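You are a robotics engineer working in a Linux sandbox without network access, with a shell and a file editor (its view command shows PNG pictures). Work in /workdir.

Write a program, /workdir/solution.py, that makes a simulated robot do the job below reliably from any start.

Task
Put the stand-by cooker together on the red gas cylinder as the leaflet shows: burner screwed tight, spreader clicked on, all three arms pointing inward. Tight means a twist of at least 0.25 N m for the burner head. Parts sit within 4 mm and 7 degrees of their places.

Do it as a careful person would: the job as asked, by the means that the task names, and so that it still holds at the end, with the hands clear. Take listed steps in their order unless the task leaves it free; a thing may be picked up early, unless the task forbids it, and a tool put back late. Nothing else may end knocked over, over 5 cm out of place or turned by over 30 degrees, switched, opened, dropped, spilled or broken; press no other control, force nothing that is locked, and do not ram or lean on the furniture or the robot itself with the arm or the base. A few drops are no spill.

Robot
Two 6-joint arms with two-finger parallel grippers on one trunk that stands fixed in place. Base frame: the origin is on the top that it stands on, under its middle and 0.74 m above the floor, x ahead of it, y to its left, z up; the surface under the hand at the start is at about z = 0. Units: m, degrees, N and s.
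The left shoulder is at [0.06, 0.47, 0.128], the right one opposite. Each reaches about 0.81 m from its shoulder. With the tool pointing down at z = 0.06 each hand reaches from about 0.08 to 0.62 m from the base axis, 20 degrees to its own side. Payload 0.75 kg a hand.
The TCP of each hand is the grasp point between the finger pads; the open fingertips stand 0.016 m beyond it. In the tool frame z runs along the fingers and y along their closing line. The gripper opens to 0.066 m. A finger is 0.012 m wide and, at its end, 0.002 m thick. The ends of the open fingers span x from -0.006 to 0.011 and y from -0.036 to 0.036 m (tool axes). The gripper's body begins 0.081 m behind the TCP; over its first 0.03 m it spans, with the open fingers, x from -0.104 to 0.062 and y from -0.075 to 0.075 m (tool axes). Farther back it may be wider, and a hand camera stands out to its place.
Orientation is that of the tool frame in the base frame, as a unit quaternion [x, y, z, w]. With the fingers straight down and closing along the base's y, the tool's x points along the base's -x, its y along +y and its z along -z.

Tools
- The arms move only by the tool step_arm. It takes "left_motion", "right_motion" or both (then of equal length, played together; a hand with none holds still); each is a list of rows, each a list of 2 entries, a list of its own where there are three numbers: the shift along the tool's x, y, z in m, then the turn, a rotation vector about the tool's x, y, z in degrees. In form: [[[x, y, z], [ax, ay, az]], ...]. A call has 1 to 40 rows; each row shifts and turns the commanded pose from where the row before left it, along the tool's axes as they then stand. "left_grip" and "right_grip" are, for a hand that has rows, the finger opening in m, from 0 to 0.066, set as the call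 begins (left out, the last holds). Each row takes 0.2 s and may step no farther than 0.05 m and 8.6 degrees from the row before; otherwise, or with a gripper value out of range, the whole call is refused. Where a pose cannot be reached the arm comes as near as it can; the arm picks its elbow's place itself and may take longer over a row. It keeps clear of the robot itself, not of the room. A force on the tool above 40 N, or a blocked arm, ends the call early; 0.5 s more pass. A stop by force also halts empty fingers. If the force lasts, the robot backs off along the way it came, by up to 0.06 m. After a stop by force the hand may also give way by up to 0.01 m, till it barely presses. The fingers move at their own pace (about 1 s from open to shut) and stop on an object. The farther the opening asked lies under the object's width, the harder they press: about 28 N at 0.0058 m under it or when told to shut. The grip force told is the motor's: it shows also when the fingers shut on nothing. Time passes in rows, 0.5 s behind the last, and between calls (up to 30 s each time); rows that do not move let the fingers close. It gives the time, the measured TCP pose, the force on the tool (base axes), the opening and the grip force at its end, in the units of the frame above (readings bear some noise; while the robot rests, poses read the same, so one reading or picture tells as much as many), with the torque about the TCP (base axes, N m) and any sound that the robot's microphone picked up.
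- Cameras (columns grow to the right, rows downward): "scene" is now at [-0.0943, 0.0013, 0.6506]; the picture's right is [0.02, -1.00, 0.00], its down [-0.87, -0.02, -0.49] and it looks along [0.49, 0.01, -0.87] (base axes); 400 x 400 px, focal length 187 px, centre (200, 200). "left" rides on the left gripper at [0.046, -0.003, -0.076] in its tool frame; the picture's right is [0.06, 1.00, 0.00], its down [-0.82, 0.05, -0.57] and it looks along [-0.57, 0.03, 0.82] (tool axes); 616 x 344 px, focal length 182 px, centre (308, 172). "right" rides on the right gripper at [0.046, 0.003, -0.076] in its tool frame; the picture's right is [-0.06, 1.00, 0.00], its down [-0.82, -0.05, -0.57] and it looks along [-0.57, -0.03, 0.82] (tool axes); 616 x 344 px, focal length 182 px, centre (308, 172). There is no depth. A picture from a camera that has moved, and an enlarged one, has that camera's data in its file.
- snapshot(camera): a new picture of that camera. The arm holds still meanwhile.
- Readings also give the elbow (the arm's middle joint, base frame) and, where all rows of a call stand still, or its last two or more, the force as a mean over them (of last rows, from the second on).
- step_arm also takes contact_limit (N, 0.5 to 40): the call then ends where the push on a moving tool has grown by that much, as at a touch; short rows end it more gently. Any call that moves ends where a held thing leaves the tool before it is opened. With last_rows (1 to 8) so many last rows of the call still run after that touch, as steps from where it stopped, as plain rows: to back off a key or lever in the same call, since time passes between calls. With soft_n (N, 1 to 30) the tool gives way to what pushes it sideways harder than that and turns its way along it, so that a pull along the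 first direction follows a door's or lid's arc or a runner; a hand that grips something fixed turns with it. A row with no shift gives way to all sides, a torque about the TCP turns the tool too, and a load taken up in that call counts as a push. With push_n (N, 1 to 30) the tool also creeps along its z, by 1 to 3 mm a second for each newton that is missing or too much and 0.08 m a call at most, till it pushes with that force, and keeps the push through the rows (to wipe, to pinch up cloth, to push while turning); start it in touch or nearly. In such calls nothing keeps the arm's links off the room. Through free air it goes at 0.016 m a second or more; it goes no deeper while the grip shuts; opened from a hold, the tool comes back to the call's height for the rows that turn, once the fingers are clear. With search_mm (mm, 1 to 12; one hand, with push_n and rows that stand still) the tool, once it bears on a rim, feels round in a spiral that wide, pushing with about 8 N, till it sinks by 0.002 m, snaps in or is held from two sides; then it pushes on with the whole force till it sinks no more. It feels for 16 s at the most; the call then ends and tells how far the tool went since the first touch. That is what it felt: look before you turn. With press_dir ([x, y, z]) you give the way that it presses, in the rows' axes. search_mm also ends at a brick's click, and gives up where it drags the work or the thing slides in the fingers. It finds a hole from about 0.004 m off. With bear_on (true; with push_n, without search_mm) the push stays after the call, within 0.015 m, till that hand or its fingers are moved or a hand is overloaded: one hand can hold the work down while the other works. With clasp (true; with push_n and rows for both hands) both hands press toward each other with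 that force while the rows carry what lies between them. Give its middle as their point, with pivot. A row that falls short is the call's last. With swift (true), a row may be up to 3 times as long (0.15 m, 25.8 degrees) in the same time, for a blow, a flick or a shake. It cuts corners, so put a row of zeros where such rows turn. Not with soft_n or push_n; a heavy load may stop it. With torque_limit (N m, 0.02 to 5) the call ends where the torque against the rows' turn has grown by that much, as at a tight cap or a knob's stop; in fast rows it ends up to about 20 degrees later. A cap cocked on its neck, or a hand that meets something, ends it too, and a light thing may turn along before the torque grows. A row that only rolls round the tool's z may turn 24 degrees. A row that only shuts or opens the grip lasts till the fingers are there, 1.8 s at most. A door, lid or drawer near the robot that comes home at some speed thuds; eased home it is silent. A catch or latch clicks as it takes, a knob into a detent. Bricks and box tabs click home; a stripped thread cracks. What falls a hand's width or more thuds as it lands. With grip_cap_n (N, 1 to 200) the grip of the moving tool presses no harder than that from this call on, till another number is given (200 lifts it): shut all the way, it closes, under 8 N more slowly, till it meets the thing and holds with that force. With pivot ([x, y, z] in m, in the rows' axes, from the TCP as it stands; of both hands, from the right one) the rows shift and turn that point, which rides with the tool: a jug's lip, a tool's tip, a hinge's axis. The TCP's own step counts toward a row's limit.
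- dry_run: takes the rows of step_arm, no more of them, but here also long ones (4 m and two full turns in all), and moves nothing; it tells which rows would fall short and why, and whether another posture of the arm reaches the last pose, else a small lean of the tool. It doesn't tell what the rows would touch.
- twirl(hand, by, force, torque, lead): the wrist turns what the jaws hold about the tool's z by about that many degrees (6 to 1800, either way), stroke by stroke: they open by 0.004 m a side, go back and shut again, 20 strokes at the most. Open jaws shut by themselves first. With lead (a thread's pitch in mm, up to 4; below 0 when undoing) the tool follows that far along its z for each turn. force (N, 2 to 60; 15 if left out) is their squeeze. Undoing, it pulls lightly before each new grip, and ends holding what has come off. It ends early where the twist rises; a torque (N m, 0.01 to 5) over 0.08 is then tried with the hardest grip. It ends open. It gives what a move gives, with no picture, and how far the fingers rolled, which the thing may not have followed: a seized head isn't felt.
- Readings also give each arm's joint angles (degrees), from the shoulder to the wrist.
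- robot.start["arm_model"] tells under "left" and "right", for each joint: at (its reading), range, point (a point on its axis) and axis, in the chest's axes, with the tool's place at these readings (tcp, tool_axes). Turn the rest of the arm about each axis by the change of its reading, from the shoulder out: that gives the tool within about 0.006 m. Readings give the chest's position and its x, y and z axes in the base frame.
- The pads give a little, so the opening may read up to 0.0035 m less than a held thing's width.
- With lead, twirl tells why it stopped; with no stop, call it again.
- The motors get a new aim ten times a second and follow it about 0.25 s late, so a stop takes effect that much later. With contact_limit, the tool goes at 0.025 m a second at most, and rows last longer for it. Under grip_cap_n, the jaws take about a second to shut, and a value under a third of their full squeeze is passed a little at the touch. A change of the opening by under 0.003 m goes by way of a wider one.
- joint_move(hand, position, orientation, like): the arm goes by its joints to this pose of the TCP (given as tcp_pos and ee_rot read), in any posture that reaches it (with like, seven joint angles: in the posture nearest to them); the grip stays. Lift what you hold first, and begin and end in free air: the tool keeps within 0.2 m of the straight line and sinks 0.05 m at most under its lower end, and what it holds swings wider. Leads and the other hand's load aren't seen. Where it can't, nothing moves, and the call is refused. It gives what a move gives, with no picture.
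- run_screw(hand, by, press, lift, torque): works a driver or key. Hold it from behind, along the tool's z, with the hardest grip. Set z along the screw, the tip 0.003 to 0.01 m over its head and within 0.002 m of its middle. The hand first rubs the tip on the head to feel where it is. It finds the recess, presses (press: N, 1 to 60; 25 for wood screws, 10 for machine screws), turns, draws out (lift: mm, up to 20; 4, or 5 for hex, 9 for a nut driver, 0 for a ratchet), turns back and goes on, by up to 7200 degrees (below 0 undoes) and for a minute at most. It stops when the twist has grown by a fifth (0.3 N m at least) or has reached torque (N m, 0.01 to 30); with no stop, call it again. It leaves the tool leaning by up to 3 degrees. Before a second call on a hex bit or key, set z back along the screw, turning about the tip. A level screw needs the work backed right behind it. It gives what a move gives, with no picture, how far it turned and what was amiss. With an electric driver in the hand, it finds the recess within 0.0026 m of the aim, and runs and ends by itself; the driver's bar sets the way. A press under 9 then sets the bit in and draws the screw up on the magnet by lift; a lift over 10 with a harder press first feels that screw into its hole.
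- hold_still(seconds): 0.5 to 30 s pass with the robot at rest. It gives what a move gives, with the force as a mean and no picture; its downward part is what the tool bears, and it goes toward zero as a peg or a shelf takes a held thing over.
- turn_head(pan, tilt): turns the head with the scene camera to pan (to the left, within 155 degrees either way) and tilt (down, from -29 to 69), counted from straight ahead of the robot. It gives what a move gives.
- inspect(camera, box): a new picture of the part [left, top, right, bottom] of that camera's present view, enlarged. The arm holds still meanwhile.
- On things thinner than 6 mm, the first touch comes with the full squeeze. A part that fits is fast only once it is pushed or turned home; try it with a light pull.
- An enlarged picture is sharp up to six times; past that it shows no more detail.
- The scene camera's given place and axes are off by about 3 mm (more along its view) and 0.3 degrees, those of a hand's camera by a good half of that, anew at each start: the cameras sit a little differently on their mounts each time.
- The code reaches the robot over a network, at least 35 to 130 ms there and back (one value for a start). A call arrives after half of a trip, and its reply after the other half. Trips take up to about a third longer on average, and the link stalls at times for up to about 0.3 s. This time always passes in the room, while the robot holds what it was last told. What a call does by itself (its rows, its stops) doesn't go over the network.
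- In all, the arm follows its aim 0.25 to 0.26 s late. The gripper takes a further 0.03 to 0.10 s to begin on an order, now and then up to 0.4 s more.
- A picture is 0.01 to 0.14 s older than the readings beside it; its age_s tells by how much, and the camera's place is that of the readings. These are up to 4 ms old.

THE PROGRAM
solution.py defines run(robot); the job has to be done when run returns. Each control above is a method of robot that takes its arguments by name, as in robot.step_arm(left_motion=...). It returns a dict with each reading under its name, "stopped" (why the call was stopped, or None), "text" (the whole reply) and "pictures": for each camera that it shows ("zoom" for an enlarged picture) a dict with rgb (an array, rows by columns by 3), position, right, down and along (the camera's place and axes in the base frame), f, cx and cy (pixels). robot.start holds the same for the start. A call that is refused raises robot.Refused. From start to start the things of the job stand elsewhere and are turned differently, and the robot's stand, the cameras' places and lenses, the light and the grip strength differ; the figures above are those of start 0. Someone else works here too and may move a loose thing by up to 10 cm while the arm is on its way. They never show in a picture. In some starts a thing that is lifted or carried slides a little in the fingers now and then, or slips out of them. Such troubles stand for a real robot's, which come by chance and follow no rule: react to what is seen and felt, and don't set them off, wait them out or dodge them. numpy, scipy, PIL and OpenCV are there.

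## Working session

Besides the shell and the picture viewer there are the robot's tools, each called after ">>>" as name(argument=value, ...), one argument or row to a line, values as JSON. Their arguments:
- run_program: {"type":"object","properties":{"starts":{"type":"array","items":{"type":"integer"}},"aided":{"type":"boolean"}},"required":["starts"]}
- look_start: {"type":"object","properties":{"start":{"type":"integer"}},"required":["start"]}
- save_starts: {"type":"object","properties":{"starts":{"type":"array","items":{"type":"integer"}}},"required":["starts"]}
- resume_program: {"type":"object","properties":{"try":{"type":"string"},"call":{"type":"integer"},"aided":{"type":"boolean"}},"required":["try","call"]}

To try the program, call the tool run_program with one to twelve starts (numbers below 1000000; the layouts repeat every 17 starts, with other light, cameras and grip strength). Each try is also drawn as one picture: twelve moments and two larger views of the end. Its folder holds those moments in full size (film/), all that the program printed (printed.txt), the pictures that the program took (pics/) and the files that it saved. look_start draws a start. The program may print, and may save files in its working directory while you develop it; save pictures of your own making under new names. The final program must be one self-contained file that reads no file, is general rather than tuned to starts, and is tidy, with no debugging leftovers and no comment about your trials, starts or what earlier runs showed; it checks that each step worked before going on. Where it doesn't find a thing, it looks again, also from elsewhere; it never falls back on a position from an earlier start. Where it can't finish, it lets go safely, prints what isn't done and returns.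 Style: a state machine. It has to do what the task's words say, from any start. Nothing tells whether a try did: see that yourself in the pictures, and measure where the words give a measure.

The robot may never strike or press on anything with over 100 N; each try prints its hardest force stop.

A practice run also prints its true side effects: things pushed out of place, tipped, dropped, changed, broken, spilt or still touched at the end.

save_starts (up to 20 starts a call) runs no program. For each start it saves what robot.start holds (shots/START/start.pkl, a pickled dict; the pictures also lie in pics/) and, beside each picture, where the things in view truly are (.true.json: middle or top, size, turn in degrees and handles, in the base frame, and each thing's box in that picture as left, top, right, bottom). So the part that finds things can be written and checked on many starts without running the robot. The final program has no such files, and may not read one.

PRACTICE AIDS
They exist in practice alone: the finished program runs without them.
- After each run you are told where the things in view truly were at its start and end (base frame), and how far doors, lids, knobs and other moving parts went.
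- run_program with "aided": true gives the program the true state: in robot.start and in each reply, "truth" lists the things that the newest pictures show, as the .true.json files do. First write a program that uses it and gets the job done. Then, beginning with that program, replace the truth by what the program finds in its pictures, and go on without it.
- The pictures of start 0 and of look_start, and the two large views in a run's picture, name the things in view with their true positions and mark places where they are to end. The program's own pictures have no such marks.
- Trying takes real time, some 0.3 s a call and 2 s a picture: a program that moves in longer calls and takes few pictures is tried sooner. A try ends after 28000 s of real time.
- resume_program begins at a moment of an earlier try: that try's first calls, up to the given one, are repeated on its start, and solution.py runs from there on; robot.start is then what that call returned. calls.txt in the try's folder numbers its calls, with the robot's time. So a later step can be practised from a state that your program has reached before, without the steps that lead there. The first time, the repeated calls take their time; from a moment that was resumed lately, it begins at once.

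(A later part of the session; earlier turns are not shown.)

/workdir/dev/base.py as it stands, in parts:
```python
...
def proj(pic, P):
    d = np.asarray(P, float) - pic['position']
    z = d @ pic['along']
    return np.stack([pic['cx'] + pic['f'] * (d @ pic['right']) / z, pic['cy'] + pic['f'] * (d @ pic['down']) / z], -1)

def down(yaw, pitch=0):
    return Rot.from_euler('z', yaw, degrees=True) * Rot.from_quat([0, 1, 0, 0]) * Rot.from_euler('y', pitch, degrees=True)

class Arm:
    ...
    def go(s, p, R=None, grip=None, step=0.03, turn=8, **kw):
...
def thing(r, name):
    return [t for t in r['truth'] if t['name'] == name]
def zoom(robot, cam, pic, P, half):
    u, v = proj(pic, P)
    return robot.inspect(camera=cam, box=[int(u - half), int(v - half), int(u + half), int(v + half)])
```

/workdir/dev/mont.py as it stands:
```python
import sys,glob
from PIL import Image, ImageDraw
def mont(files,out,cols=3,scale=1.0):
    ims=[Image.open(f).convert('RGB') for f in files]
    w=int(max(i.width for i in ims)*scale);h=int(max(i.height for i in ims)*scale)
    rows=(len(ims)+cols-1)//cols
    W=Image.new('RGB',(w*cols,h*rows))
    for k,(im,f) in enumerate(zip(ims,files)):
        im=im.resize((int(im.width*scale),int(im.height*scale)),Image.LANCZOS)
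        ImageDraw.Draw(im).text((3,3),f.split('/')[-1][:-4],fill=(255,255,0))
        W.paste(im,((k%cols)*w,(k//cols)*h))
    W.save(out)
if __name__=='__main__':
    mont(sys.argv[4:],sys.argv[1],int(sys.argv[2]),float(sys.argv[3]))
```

View /tmp/a.png

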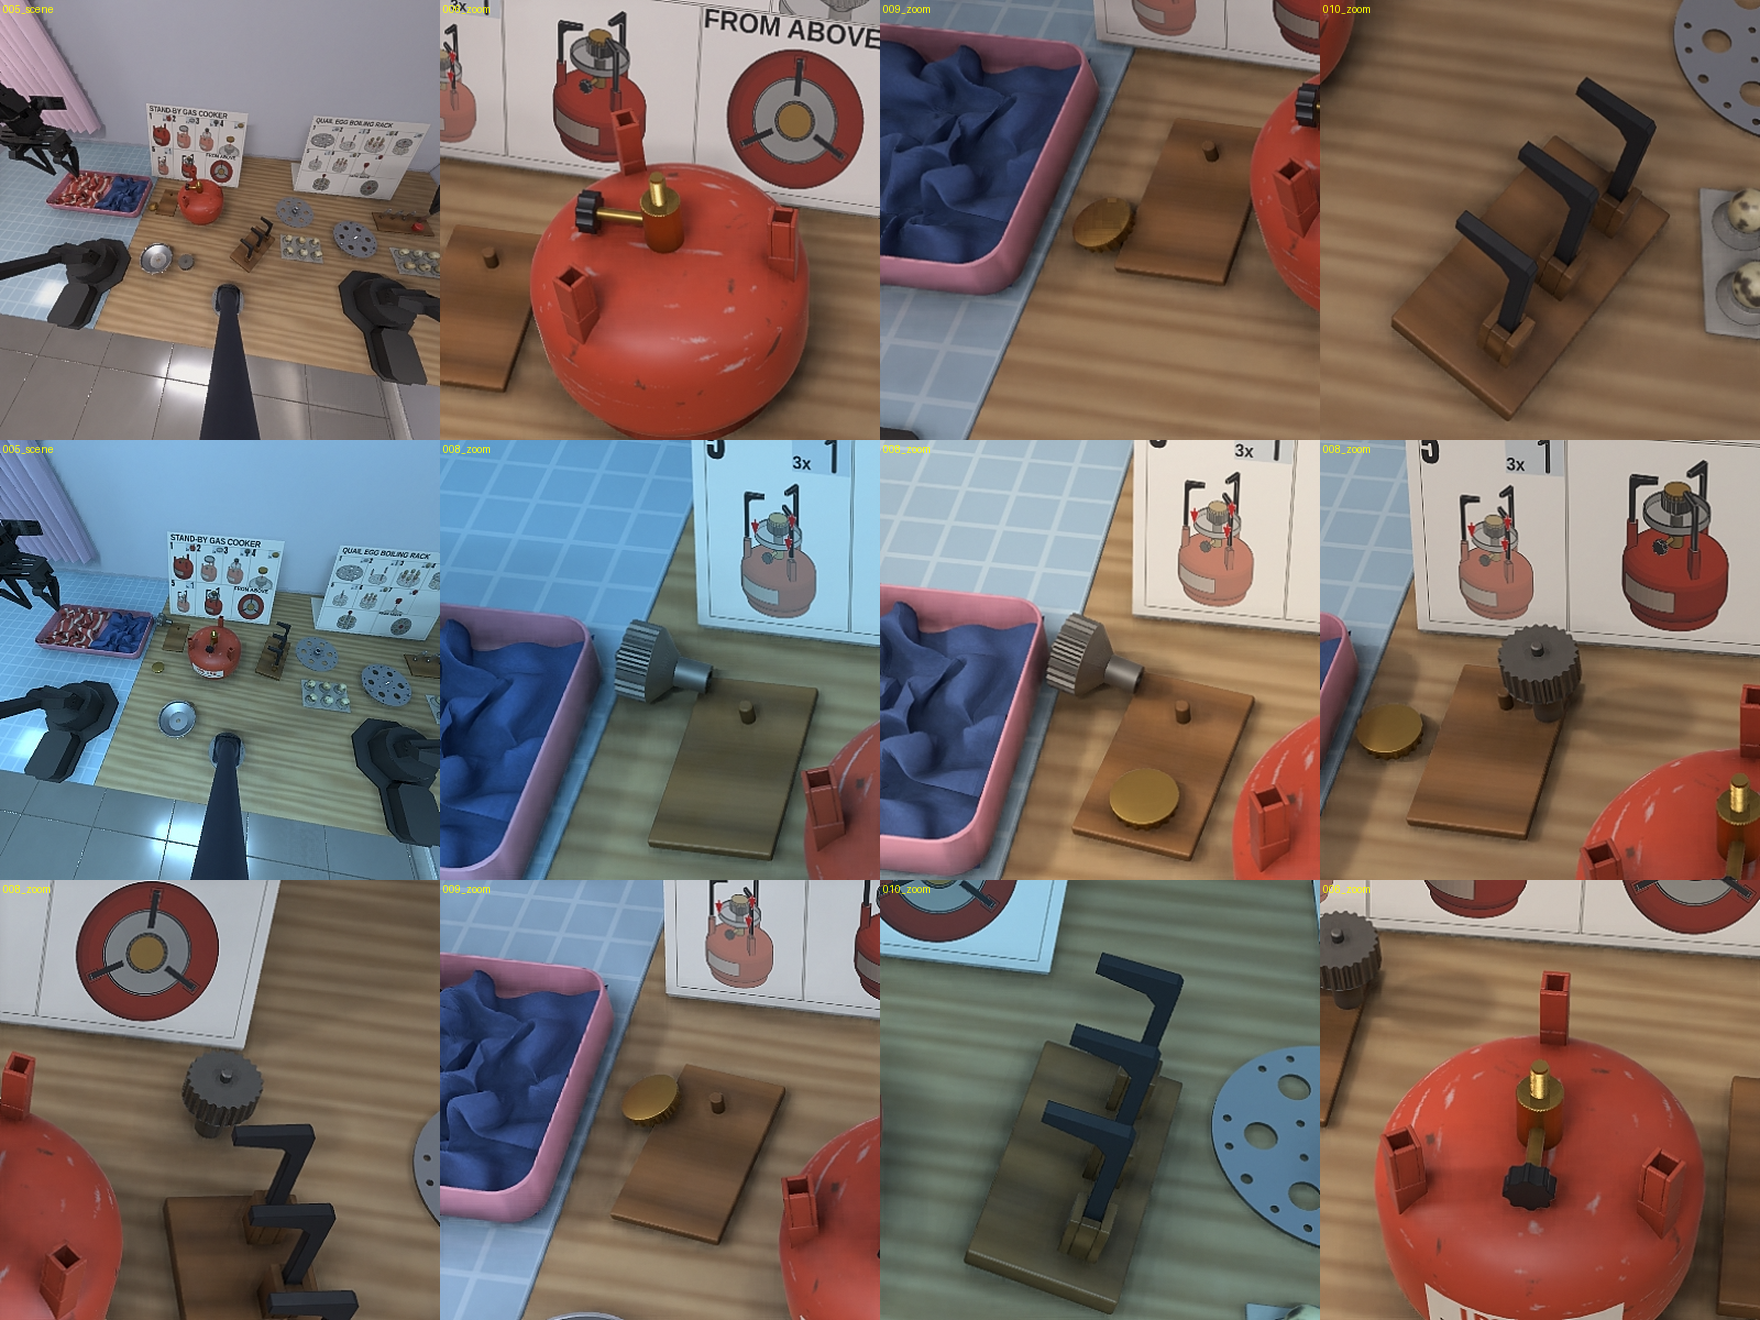

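```bash
cd /workdir; cat >> dev/base.py <<'EOF'

CAM_P = np.array([0.046, 0, -0.076])
def cam_pose(target, dist, az, el_from_vert):
    """tool pose whose camera looks at target (shown 18 deg above picture centre) from azimuth az (camera lies toward az), given angle from vertical"""
    a, e = np.radians(az), np.radians(el_from_vert)
    c = np.array(target) + dist * np.array([np.cos(a) * np.sin(e), np.sin(a) * np.sin(e), np.cos(e)])
    R = down(az - 180, -(el_from_vert - 12))
    return c - R.apply(CAM_P), R
def hzoom(robot, cam, pic, P, k):
    u, v = proj(pic, P)
    hw, hh = 308 / k, 172 / k
    u = np.clip(u, hw, 616 - hw); v = np.clip(v, hh, 344 - hh)
    return robot.inspect(camera=cam, box=[int(u - hw), int(v - hh), int(u + hw), int(v + hh)])
EOF
cat > dev/e3.py <<'EOF'
def run(robot):
    L, R = Arm(robot, 'left'), Arm(robot, 'right')
    T = lambda n: np.array(thing(robot.start, n)[0]['centre'])
    R.go([0.2, -0.45, 0.33], down(0))
    robot.turn_head(pan=8, tilt=50)
    cyl = T('small gas cylinder'); cyl[2] = 0.16
    def look(A, tgt, dist, az, el, ks, pts=None):
        A.go(*cam_pose(tgt, dist, az, el))
        pic = robot.snapshot(camera=A.hand)['pictures'][A.hand]
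        for k in ks:
            z = hzoom(robot, A.hand, pic, tgt, k)
            print(z['text'], z['pictures']['zoom']['rgb'].shape)
    look(L, cyl, 0.2, 150, 10, [2, 5])
    pic = robot.snapshot(camera='scene')['pictures']['scene']
    zoom(robot, 'scene', pic, L.p + [0, 0, 0.03], 50)
    look(L, cyl, 0.24, 100, 70, [2, 5])
    z = robot.inspect(camera='left', box=[250, 60, 350, 160]); print(z['text'], z['pictures']['zoom']['rgb'].shape)
    z = robot.inspect(camera='left', box=[250, 60, 300, 260]); print(z['text'], z['pictures']['zoom']['rgb'].shape)
    L.go([0.3, 0.2, 0.3], down(0))
    look(L, T('burner head'), 0.26, 120, 50, [6])
    look(L, T('flame spreader'), 0.2, 180, 55, [6])
    L.go([0.3, 0.2, 0.3], down(0))
    look(L, T('wind shield'), 0.2, 90, 12, [2.5])
    L.go([0.3, 0.15, 0.35], down(0))
    look(R, [0.268, -0.151, 0.08], 0.25, 200, 40, [2.5])
    R.go([0.3, -0.3, 0.3], down(0))
    look(R, [0.3, 0.15, 0.42], 0.35, -90, 70, [2])
    L.go([0.3, 0.15, 0.35], down(-90))
    pic = robot.snapshot(camera='right')['pictures']['right']
    hzoom(robot, 'right', pic, [0.3, 0.15, 0.42], 2)
    hzoom(robot, 'right', pic, [0.3, 0.15, 0.38], 5)
EOF
cat dev/base.py dev/e3.py > solution.py
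```

```text
(no output)
```

>>> run_program(
  starts=[0],
  aided=true,
)

```text
start 0: the program ran to its end; ended at 38 s after 37 calls; force stops 0; side effects: none; picture: runs/005_start0/film.png
truly, at the start (base frame, m): small gas cylinder middle [0.315, 0.045, 0.089], turned -86.0 degrees; wind shield middle [0.12, 0.14, 0.017], turned 137.0 degrees; pot support arm middle [0.213, -0.154, 0.073], turned -86.0 degrees; pot support arm middle [0.268, -0.151, 0.073], turned -86.0 degrees; pot support arm middle [0.323, -0.147, 0.073], turned -86.0 degrees; burner head middle [0.489, 0.112, 0.032], turned -152.0 degrees; flame spreader middle [0.387, 0.247, 0.014], turned 72.0 degrees; arm holder middle [0.268, -0.155, 0.026], turned -86.0 degrees; fresh quail egg middle [0.3, -0.305, 0.023], turned 139.0 degrees; fresh quail egg middle [0.25, -0.305, 0.023], turned 127.0 degrees; burner board middle [0.427, 0.225, 0.011], turned -84.0 degrees; fresh quail egg middle [0.3, -0.355, 0.023], turned -177.0 degrees; fresh quail egg middle [0.25, -0.355, 0.023], turned 49.0 degrees; pulp egg holder middle [0.275, -0.355, 0.007], turned -90.0 degrees; fresh quail egg middle [0.3, -0.405, 0.023], turned -147.0 degrees; upper egg tier middle [0.445, -0.345, 0.01], turned -90.0 degrees
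truly, at the end (base frame, m): small gas cylinder middle [0.315, 0.045, 0.089], turned -86.0 degrees; wind shield middle [0.12, 0.14, 0.017], turned 137.0 degrees; pot support arm middle [0.213, -0.154, 0.073], turned -86.0 degrees; pot support arm middle [0.268, -0.151, 0.073], turned -86.0 degrees; pot support arm middle [0.323, -0.147, 0.073], turned -86.0 degrees; burner head middle [0.489, 0.112, 0.032], turned -152.0 degrees; flame spreader middle [0.387, 0.247, 0.014], turned 72.0 degrees; burner board middle [0.427, 0.225, 0.011], turned -84.0 degrees; napkin middle [0.421, 0.406, 0.017], its own corners [[0.494, 0.496, 0.005], [0.331, 0.504, 0.005], [0.328, 0.309, 0.005], [0.52, 0.309, 0.031]], 43% lying open
, 3)
go left [0.2913 0.1796 0.2408] err [-0.0122  0.0137 -0.0028] [-0.22 -0.39  6.94] F [4.5, -3.7, 1.3] M [0.05, -0.14, 0.09] w 0.0659 None [34.0, -27.4, 0.0, 132.6, 57.9, 39.0, -74.4]
2.00 times; it has an f, cx and cy of its own (344, 616, 3)
4.99 times; it has an f, cx and cy of its own (344, 616, 3)
3.44 times; it has an f, cx and cy of its own (344, 616, 3)
1.72 times; it has an f, cx and cy of its own (344, 616, 3)
go left [0.3 0.2 0.3] err [-0.0173  0.0159 -0.0023] [-0.23 -0.69  6.65] F [-3.8, 4.7, -5.6] M [-0.05, -0.1, 0.0] w 0.0659 None [49.0, -3.1, 0.0, 80.3, -0.4, 102.2, 55.5]
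go left [0.4309 0.2126 0.1676] err [-0.0172  0.03    0.0026] [-0.2  -0.56  6.78] F [1.1, -0.4, 4.5] M [0.1, 0.15, -0.08] w 0.0659 None [24.7, -6.3, 0.0, 117.1, 28.7, 37.8, -46.6]
5.98 times; it has an f, cx and cy of its own (344, 616, 3)
go left [0.3086 0.247  0.1045] err [-0.0192  0.0133 -0.0007] [-0.99 -0.62  6.88] F [0.2, 1.3, 1.3] M [-0.11, 0.08, -0.03] w 0.0659 None [67.5, -10.1, 0.0, 138.3, -55.8, 52.8, 110.7]
5.93 times; it has an f, cx and cy of its own (344, 616, 3)
go left [0.3 0.2 0.3] err [-0.0144  0.0156 -0.0019] [-0.34 -0.92  6.88] F [-3.5, 4.4, -4.6] M [-0.07, -0.11, 0.0] w 0.0659 None [48.7, -2.8, 0.0, 79.8, -0.4, 102.1, 55.5]
go left [0.12   0.1356 0.1366] err [-0.005  -0.0078  0.0017] [-0.73 -0.89  7.06] F [0.4, -1.4, 3.6] M [0.2, 0.01, -0.01] w 0.0659 None [81.3, -0.3, 0.0, 107.9, -0.9, 71.7, -1.3]
2.49 times; it has an f, cx and cy of its own (344, 616, 3)
go left [0.3  0.15 0.35] err [-0.011   0.0158 -0.003 ] [-0.34 -0.57  6.31] F [-5.2, 6.5, -7.5] M [-0.17, -0.03, -0.08] w 0.0659 None [53.2, 9.8, 0.0, 53.9, -0.3, 115.7, 59.3]
go right [ 0.1887 -0.1799  0.226 ] err [-0.0006 -0.0032 -0.0007] [0.07 0.17 0.08] F [0.1, -3.0, -1.4] M [-0.08, 0.11, -0.08] w 0.0662 None [81.0, -18.9, 0.0, 114.5, -25.4, 71.8, 66.3]
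2.49 times; it has an f, cx and cy of its own (344, 616, 3)
go right [ 0.3 -0.3  0.3] err [-0.0012 -0.0033 -0.0019] [ 0.11  0.   -0.23] F [-3.4, -2.9, -4.4] M [0.0, -0.11, 0.0] w 0.0662 None [34.9, -11.6, 0.0, 89.3, 0.1, 102.3, 35.0]
go right [ 0.3    -0.0901  0.5384] err [-0.0007 -0.0027 -0.0001] [ 0.13  0.24 -0.61] F [-4.4, -1.7, -5.2] M [0.06, -0.02, -0.12] w 0.0662 None [41.1, 17.3, 0.0, 17.2, 39.7, 96.8, -25.0]
2.00 times; it has an f, cx and cy of its own (344, 616, 3)
go left [0.3  0.15 0.35] err [-0.0113  0.0156 -0.0006] [-0.08 -0.24  7.22] F [-4.6, 4.7, -6.0] M [0.04, -0.01, 0.01] w 0.0659 None [53.2, 10.5, 0.0, 52.4, -0.2, 116.9, -29.7]
```

```bash
cd /workdir; head -8 runs/005_start0/printed.txt; P=runs/005_start0/pics; ls $P | grep png | tr '\n' ' '; python3 dev/mont.py /tmp/a.png 3 1.0 $(ls $P/*.png | grep -v 000_ | grep -v scene)
```

```text
go right [ 0.2  -0.45  0.33] err [ 0.0006  0.0005 -0.0006] [ 0.57 -0.34 -0.34] F [3.7, 0.2, 3.6] M [-0.04, -0.14, -0.03] w 0.0662 None [7.6, -36.7, 0.0, 102.1, 0.6, 114.3, 8.0]
go left [0.3224 0.0407 0.2794] err [0.0039 0.0176 0.0035] [-0.96 -1.18  7.41] F [-0.8, 2.5, 1.8] M [-0.15, -0.17, 0.03] w 0.0659 None [56.9, 40.8, 0.0, 15.5, 0.8, 123.9, 34.6]
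2.00 times; it has an f, cx and cy of its own (344, 616, 3)
4.99 times; it has an f, cx and cy of its own (344, 616, 3)
go left [0.2913 0.1796 0.2408] err [-0.0122  0.0137 -0.0028] [-0.22 -0.39  6.94] F [4.5, -3.7, 1.3] M [0.05, -0.14, 0.09] w 0.0659 None [34.0, -27.4, 0.0, 132.6, 57.9, 39.0, -74.4]
2.00 times; it has an f, cx and cy of its own (344, 616, 3)
4.99 times; it has an f, cx and cy of its own (344, 616, 3)
3.44 times; it has an f, cx and cy of its own (344, 616, 3)
000_left.png 000_right.png 000_scene.png 005_left.png 006_zoom.png 007_zoom.png 008_scene.png 009_zoom.png 011_left.png 012_zoom.png 013_zoom.png 014_zoom.png 015_zoom.png 019_left.png 020_zoom.png 023_left.png 024_zoom.png 028_left.png 029_zoom.png 033_right.png 034_zoom.png 038_right.png 039_zoom.png 041_right.png 042_zoom.png 043_zoom.png 
```

View /tmp/a.png

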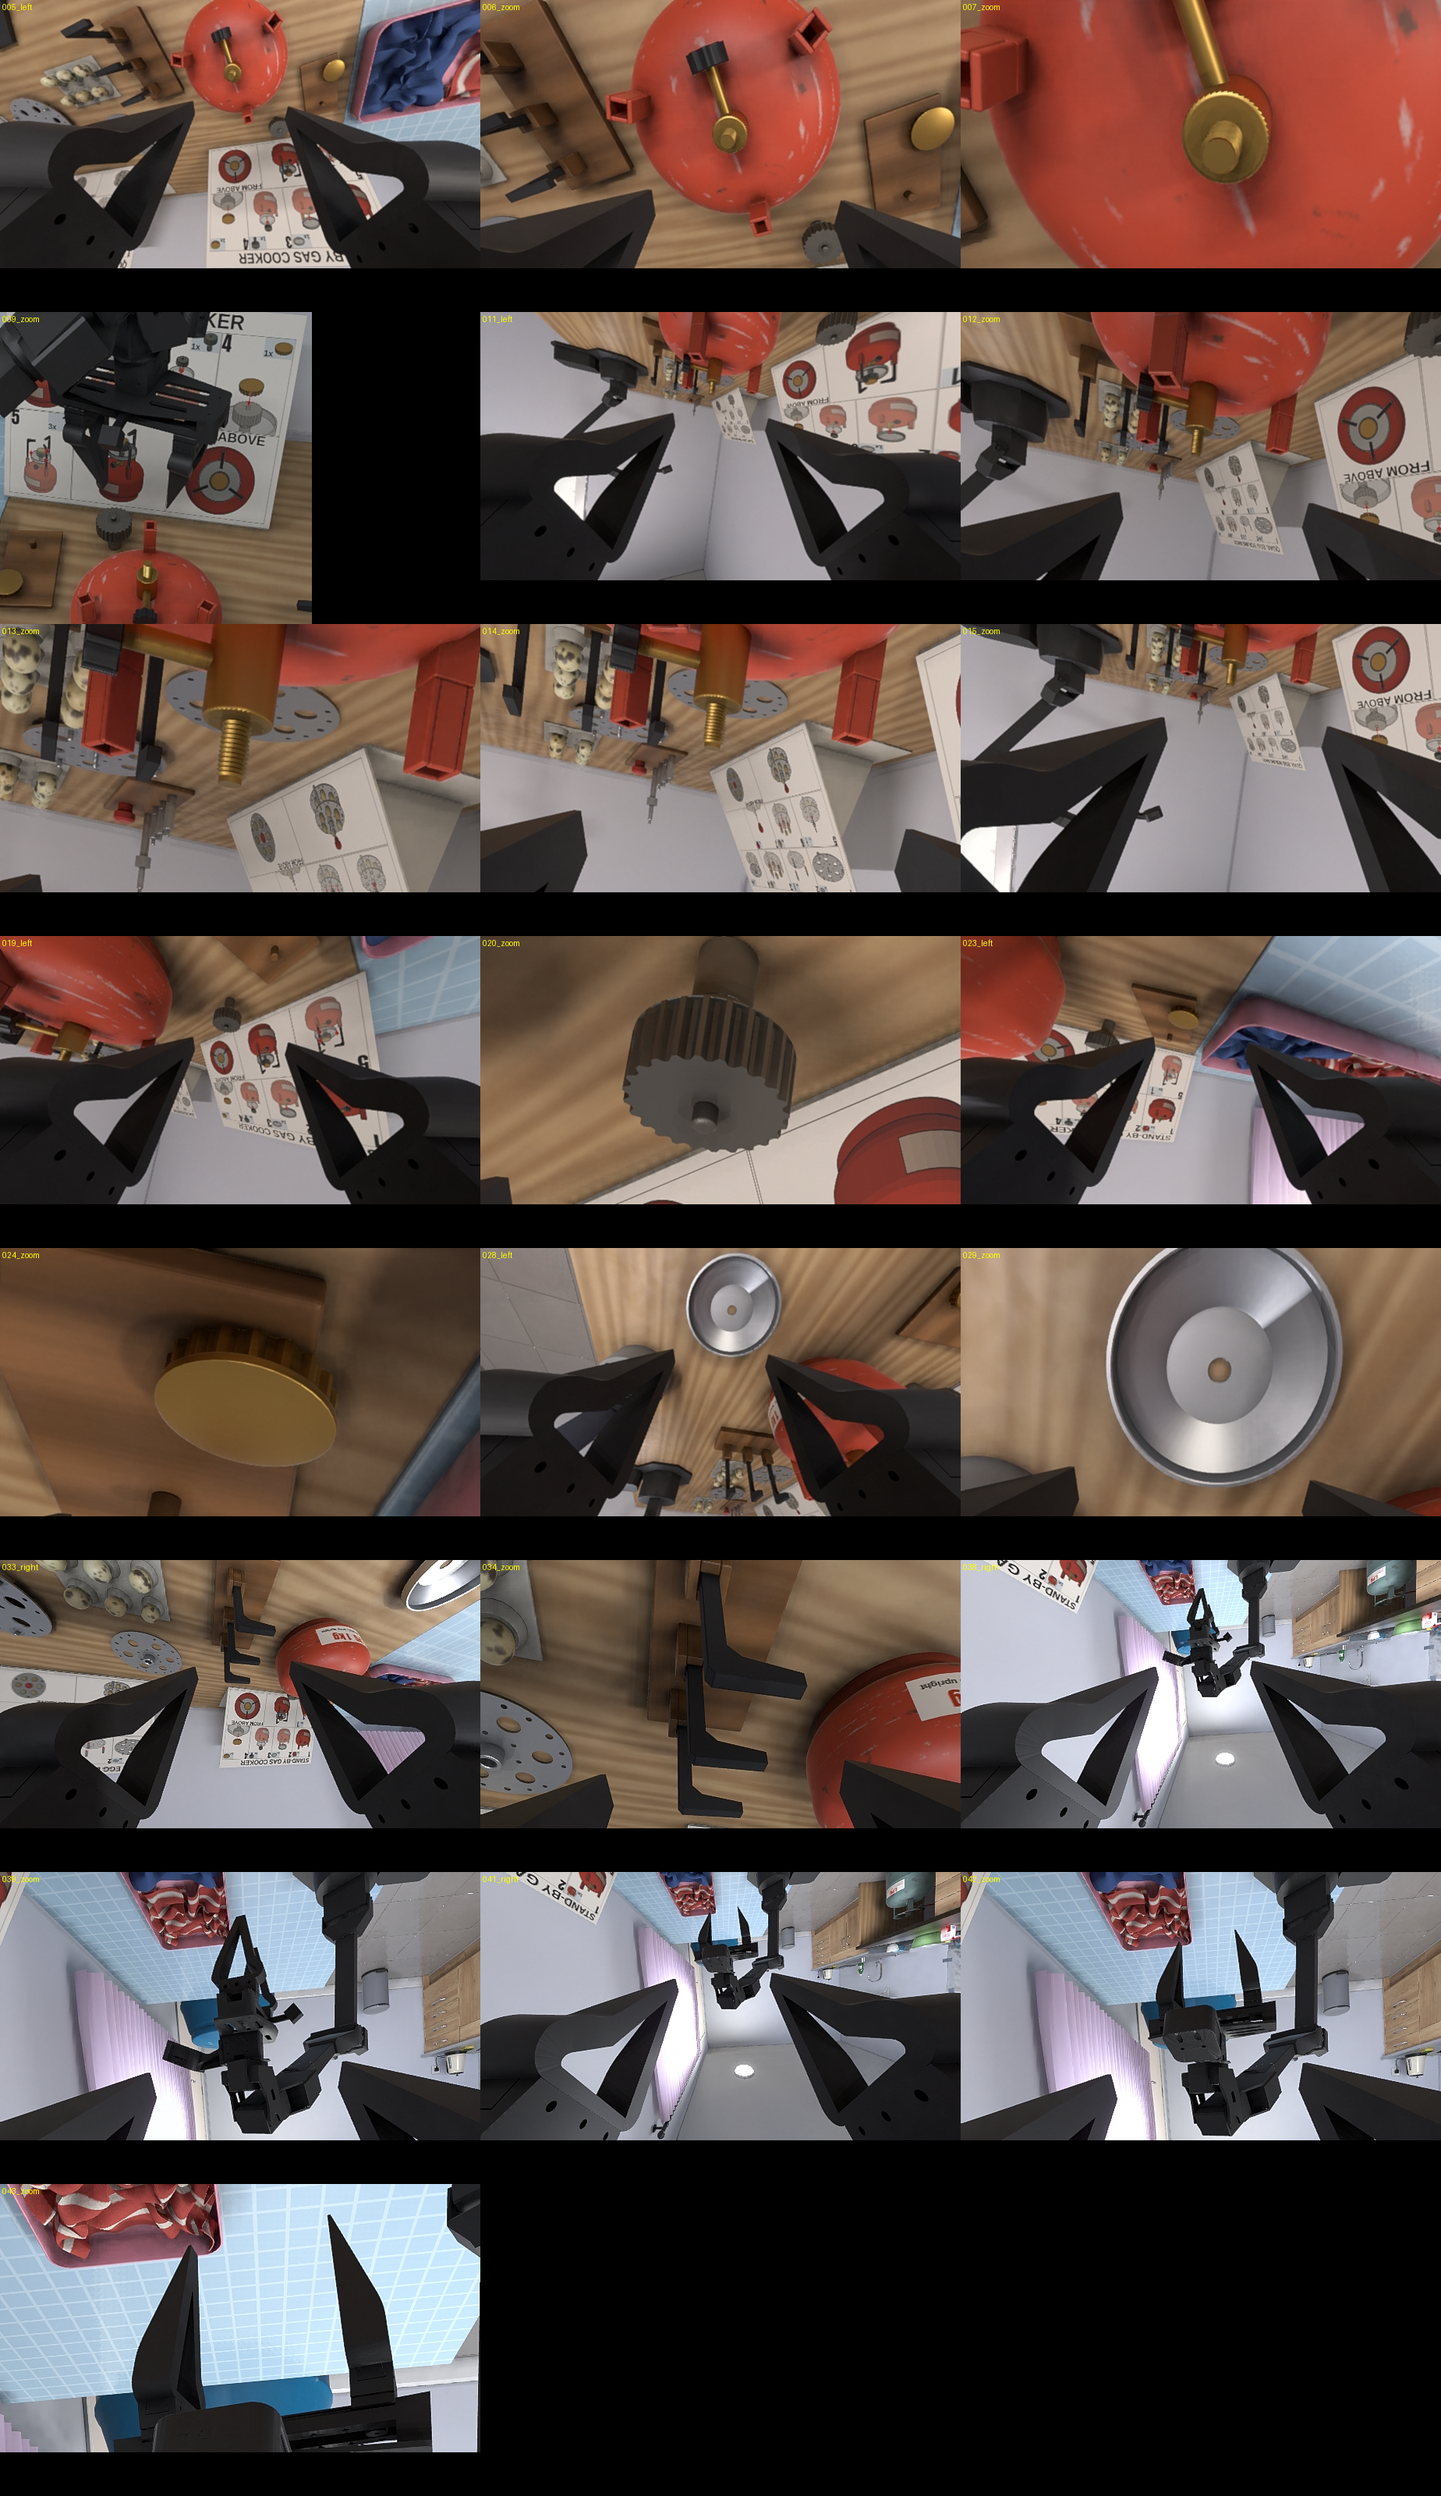

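```bash
cd /workdir; cat runs/005_start0/pics/006_zoom.json; echo; cat runs/005_start0/pics/005_left.json; echo; cat > dev/util.py <<'EOF'
import json, numpy as np, cv2, glob, pickle
from PIL import Image
np.set_printoptions(precision=4, suppress=True, linewidth=170)
def load(path):
    path = path[:-4] if path.endswith('.png') else path
    d = json.load(open(path + '.json'))
    p = {k: (np.array(v, float) if isinstance(v, list) else v) for k, v in d.items()}
    p['rgb'] = np.array(Image.open(path + '.png').convert('RGB'))
    return p
def grid(path, box, k, out='/tmp/g.png', step=10):
    im = np.array(Image.open(path).convert('RGB'))
    x0, y0, x1, y1 = box
    c = cv2.resize(im[y0:y1, x0:x1], None, fx=k, fy=k, interpolation=cv2.INTER_CUBIC)
    c = np.clip((c / 255.) ** 0.75 * 255, 0, 255).astype(np.uint8)
    for x in range(x0 - x0 % step + step, x1, step):
        cv2.line(c, ((x - x0) * k, 0), ((x - x0) * k, 6), (0, 255, 255), 1)
        if x % (2 * step) == 0: cv2.putText(c, str(x), ((x - x0) * k - 10, 18), 0, 0.35, (0, 255, 255))
    for y in range(y0 - y0 % step + step, y1, step):
        cv2.line(c, (0, (y - y0) * k), (6, (y - y0) * k), (0, 255, 255), 1)
        if y % (2 * step) == 0: cv2.putText(c, str(y), (8, (y - y0) * k + 4), 0, 0.35, (0, 255, 255))
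    if out: Image.fromarray(c).save(out)
    return c
EOF
python3 -c "
import sys; sys.path.insert(0,'dev')
from util import *
a=grid('runs/005_start0/pics/013_zoom.png',(60,0,616,230),3,None)
b=grid('runs/005_start0/pics/006_zoom.png',(140,0,480,320),3,None)
c=grid('runs/005_start0/pics/007_zoom.png',(0,20,108,120),6,None)
W=np.zeros((690+960,1668,3),np.uint8);W[:690]=a;W[690:,:1020]=b;W[690:1290,1020:]=c
Image.fromarray(W).save('/tmp/g.png')"
```

```text
{"position": [0.2828, 0.0744, 0.359], "right": [0.3264, 0.9452, -0.0052], "down": [0.7799, -0.2663, 0.5664], "along": [0.534, -0.1889, -0.8241], "f": 363.6, "cx": 340.0, "cy": 328.0, "age_s": 0.038}
{"position": [0.2828, 0.0745, 0.3592], "right": [0.3264, 0.9452, -0.0057], "down": [0.7796, -0.2658, 0.567], "along": [0.5344, -0.1895, -0.8237], "f": 181.8, "cx": 308.0, "cy": 172.0, "age_s": 0.018}
```

View /tmp/g.png

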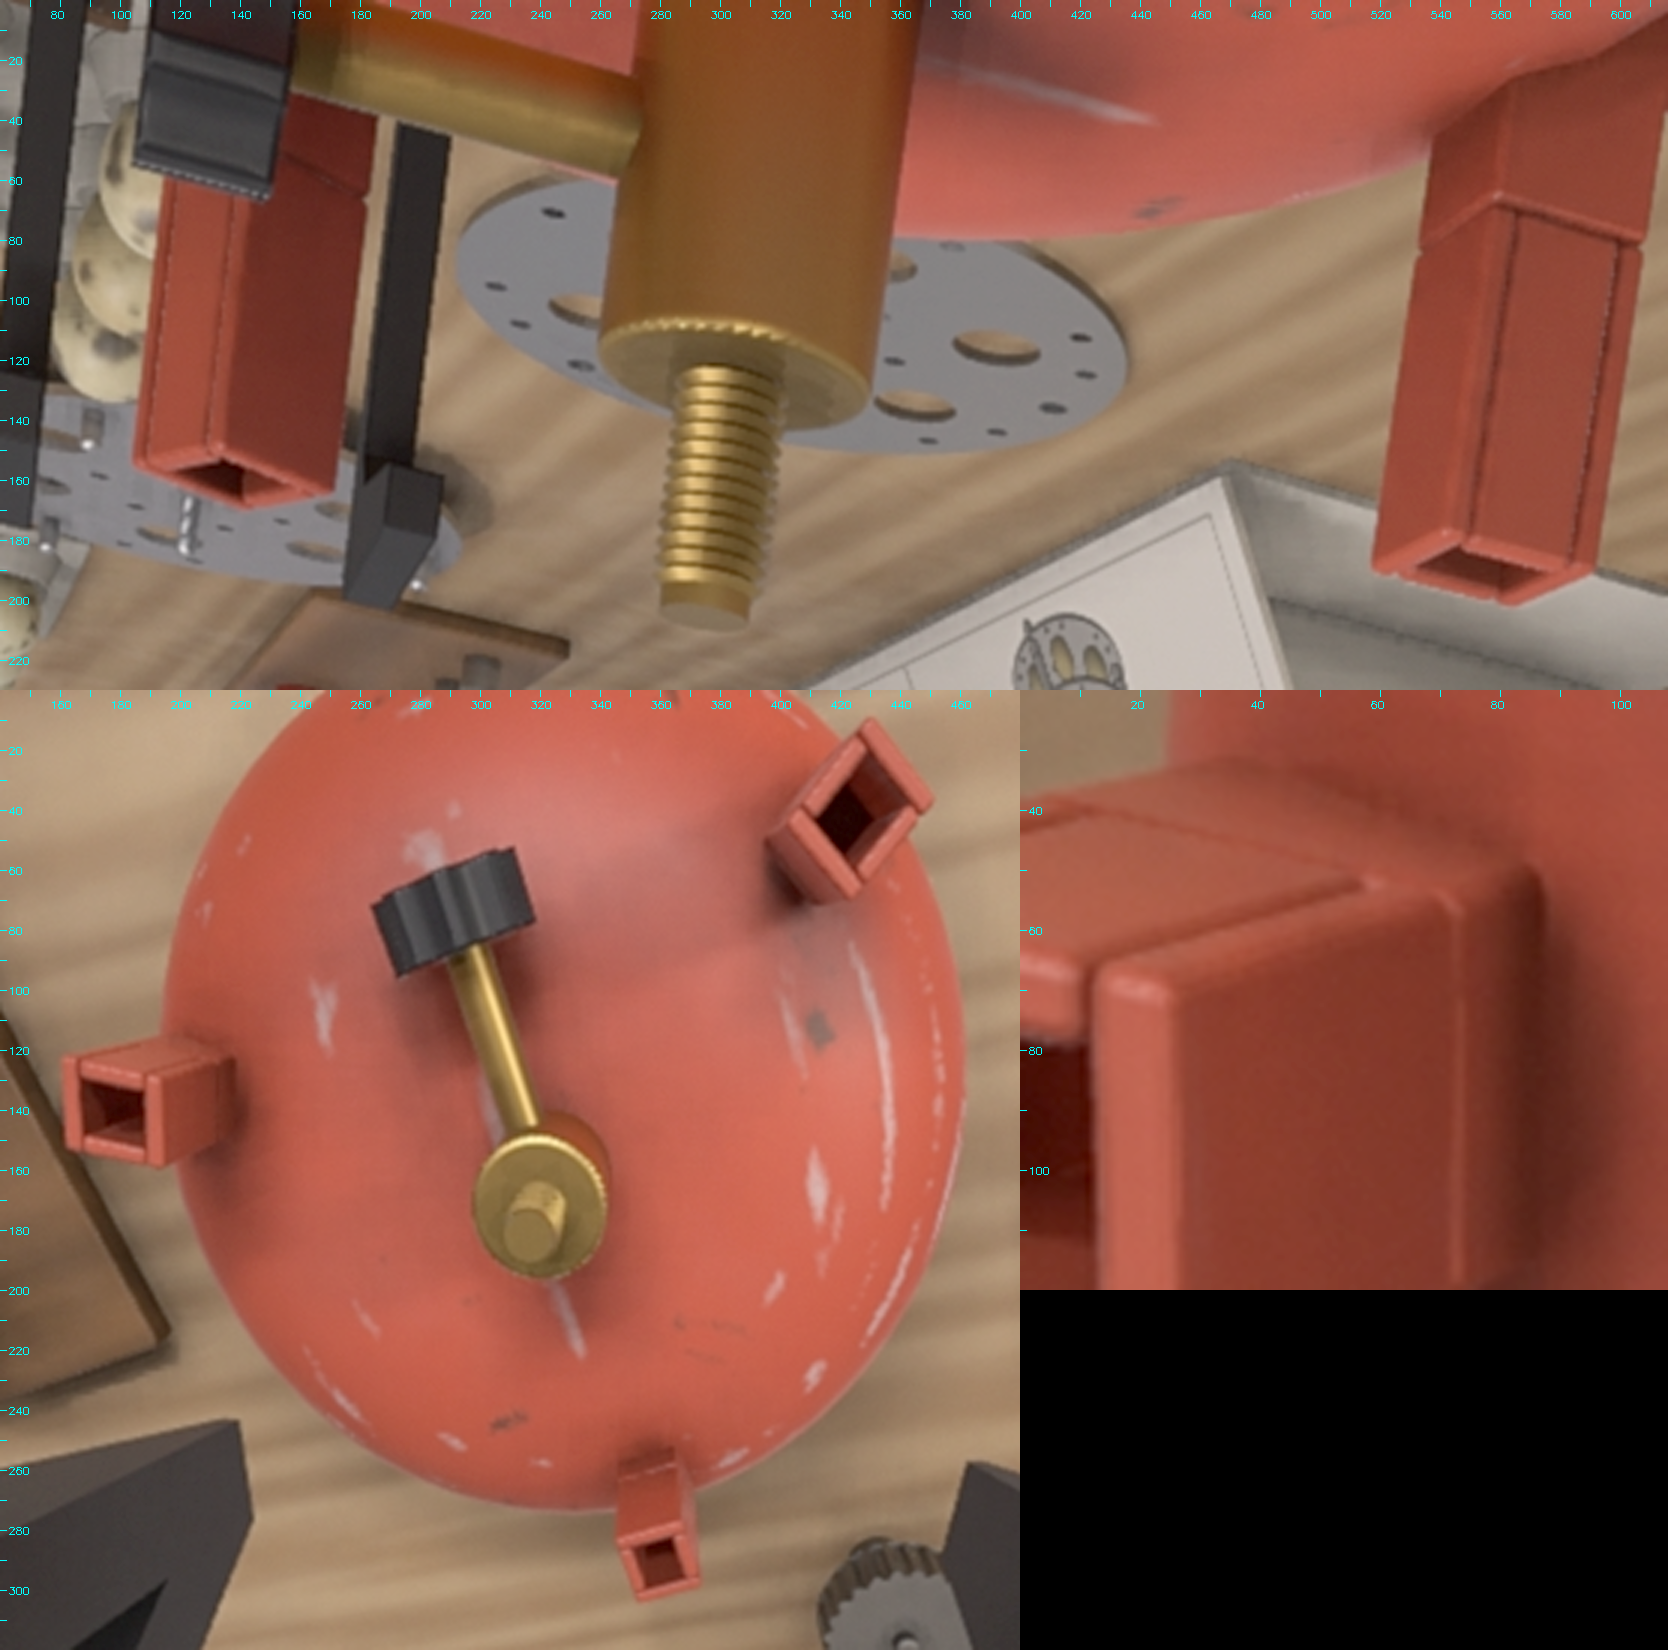

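```bash
cd /workdir; cat > /tmp/b.py <<'EOF'
import sys; sys.path.insert(0,'dev')
from util import *
from scipy.optimize import least_squares
from scipy.spatial.transform import Rotation as Rot
A=load('runs/005_start0/pics/006_zoom'); B=load('runs/005_start0/pics/013_zoom'); S=load('runs/003_start0/pics/013_zoom')
def pr(p,d,P):
    R=Rot.from_rotvec(d[3:]).as_matrix()@np.stack([p['right'],p['down'],p['along']],1)
    c=(np.array(P)-p['position']-d[:3])@R
    return np.array([p['cx']+p['f']*c[0]/c[2],p['cy']+p['f']*c[1]/c[2]])
def res(x):
    rs,zs,a,b,ai,bi,zv,zb=x[:8]
    def W(k,u,v,z):
        t=np.radians(4+120*k);r=rs+u
        return [0.315+r*np.cos(t)-v*np.sin(t),0.045+r*np.sin(t)+v*np.cos(t),z]
    C=lambda z:[0.315,0.045,z]
    dA,dB,dS=x[8:14],x[14:20],x[20:26]
    o=[]
    for P,q in [(W(2,a,-b,zs),(161,122)),(W(2,-a,-b,zs),(194,129)),(W(2,-a,b,zs),(194,158)),(W(2,a,b,zs),(162,151)),
                (W(2,ai,-bi,zs),(167,130)),(W(2,-ai,-bi,zs),(188,134)),(W(2,-ai,bi,zs),(188,149)),(W(2,ai,bi,zs),(167,146)),
                (W(1,a,b,zs),(429,10)),(W(1,a,-b,zs),(451,37)),(W(1,-a,-b,zs),(424,69)),(W(1,-a,b,zs),(401,43)),
                (W(1,ai,bi,zs),(427,22)),(W(1,ai,-bi,zs),(440,39)),(W(1,-ai,-bi,zs),(425,57)),(W(1,-ai,bi,zs),(412,42)),
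                (W(0,0,0,zs),(360,292.5)),(C(zv),(320,172)),(C(.178),(317,181))]: o+=list(pr(A,dA,P)-q)
    for P,q in [(W(2,0,0,zs),(138,159)),(W(0,0,0,zs),(555,189)),(C(zv),(305,125)),(C(.178),(295,205)),(W(0,-a,b,zb),(560,66)),(W(0,-a,b,zs),(545,177))]: o+=list(pr(B,dB,P)-q)
    for P,q in [(W(0,0,0,zs),(197.7,28.5)),(W(1,0,0,zs),(80.8,187)),(W(2,0,0,zs),(319,174.6)),(C(.178),(198.5,104)),(C(zv),(200,129))]: o+=list(pr(S,dS,P)-q)
    o+=list(dA/[.01,.01,.01,.06,.06,.06])+list(dB/[.01,.01,.01,.06,.06,.06])+list(dS/[.002,.002,.002,.003,.003,.003])
    return np.array(o)
r=least_squares(res,np.r_[.075,.16,.008,.007,.005,.005,.158,.13,np.zeros(18)],x_scale=.001)
print(r.x[:8]); 
for k in range(3): d=r.x[8+6*k:14+6*k];print(d[:3],np.degrees(d[3:]))
print(r.fun.round(1))
EOF
python3 /tmp/b.py
```

```text
[0.0746 0.1585 0.0079 0.0071 0.0047 0.004  0.1576 0.1291]
[ 0.0027 -0.0052  0.0078] [-0.5471  2.1921  4.7961]
[-0.0047  0.0016 -0.0025] [-3.951   3.6687  3.0843]
[-0.0008 -0.     -0.0008] [-0.0534  0.0964  0.0966]
[ 0.1 -0.8 -1.  -0.5 -0.7  0.5  0.7  0.7  0.9 -0.5 -1.2 -0.2 -0.9  1.8  1.6  0.6  0.3 -0.8 -0.7 -0.1 -0.7  0.3  1.3  0.6  1.4  0.4  0.3 -1.2 -0.9  0.5  0.2  0.8 -0.6
 -0.8 -0.3  0.2 -0.3 -1.4 -0.   0.2  0.7 -0.1 -0.1 -0.5  0.2  0.3  0.2  0.  -1.1  0.1 -0.3  0.7  0.4  0.7  0.6 -0.2 -0.5  0.6 -0.2 -1.7  0.3 -0.5  0.8 -0.2  0.6  1.4
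 -0.5  0.2 -0.2 -1.1  1.1  0.9 -0.4 -0.  -0.4 -0.3  0.6  0.6]
```

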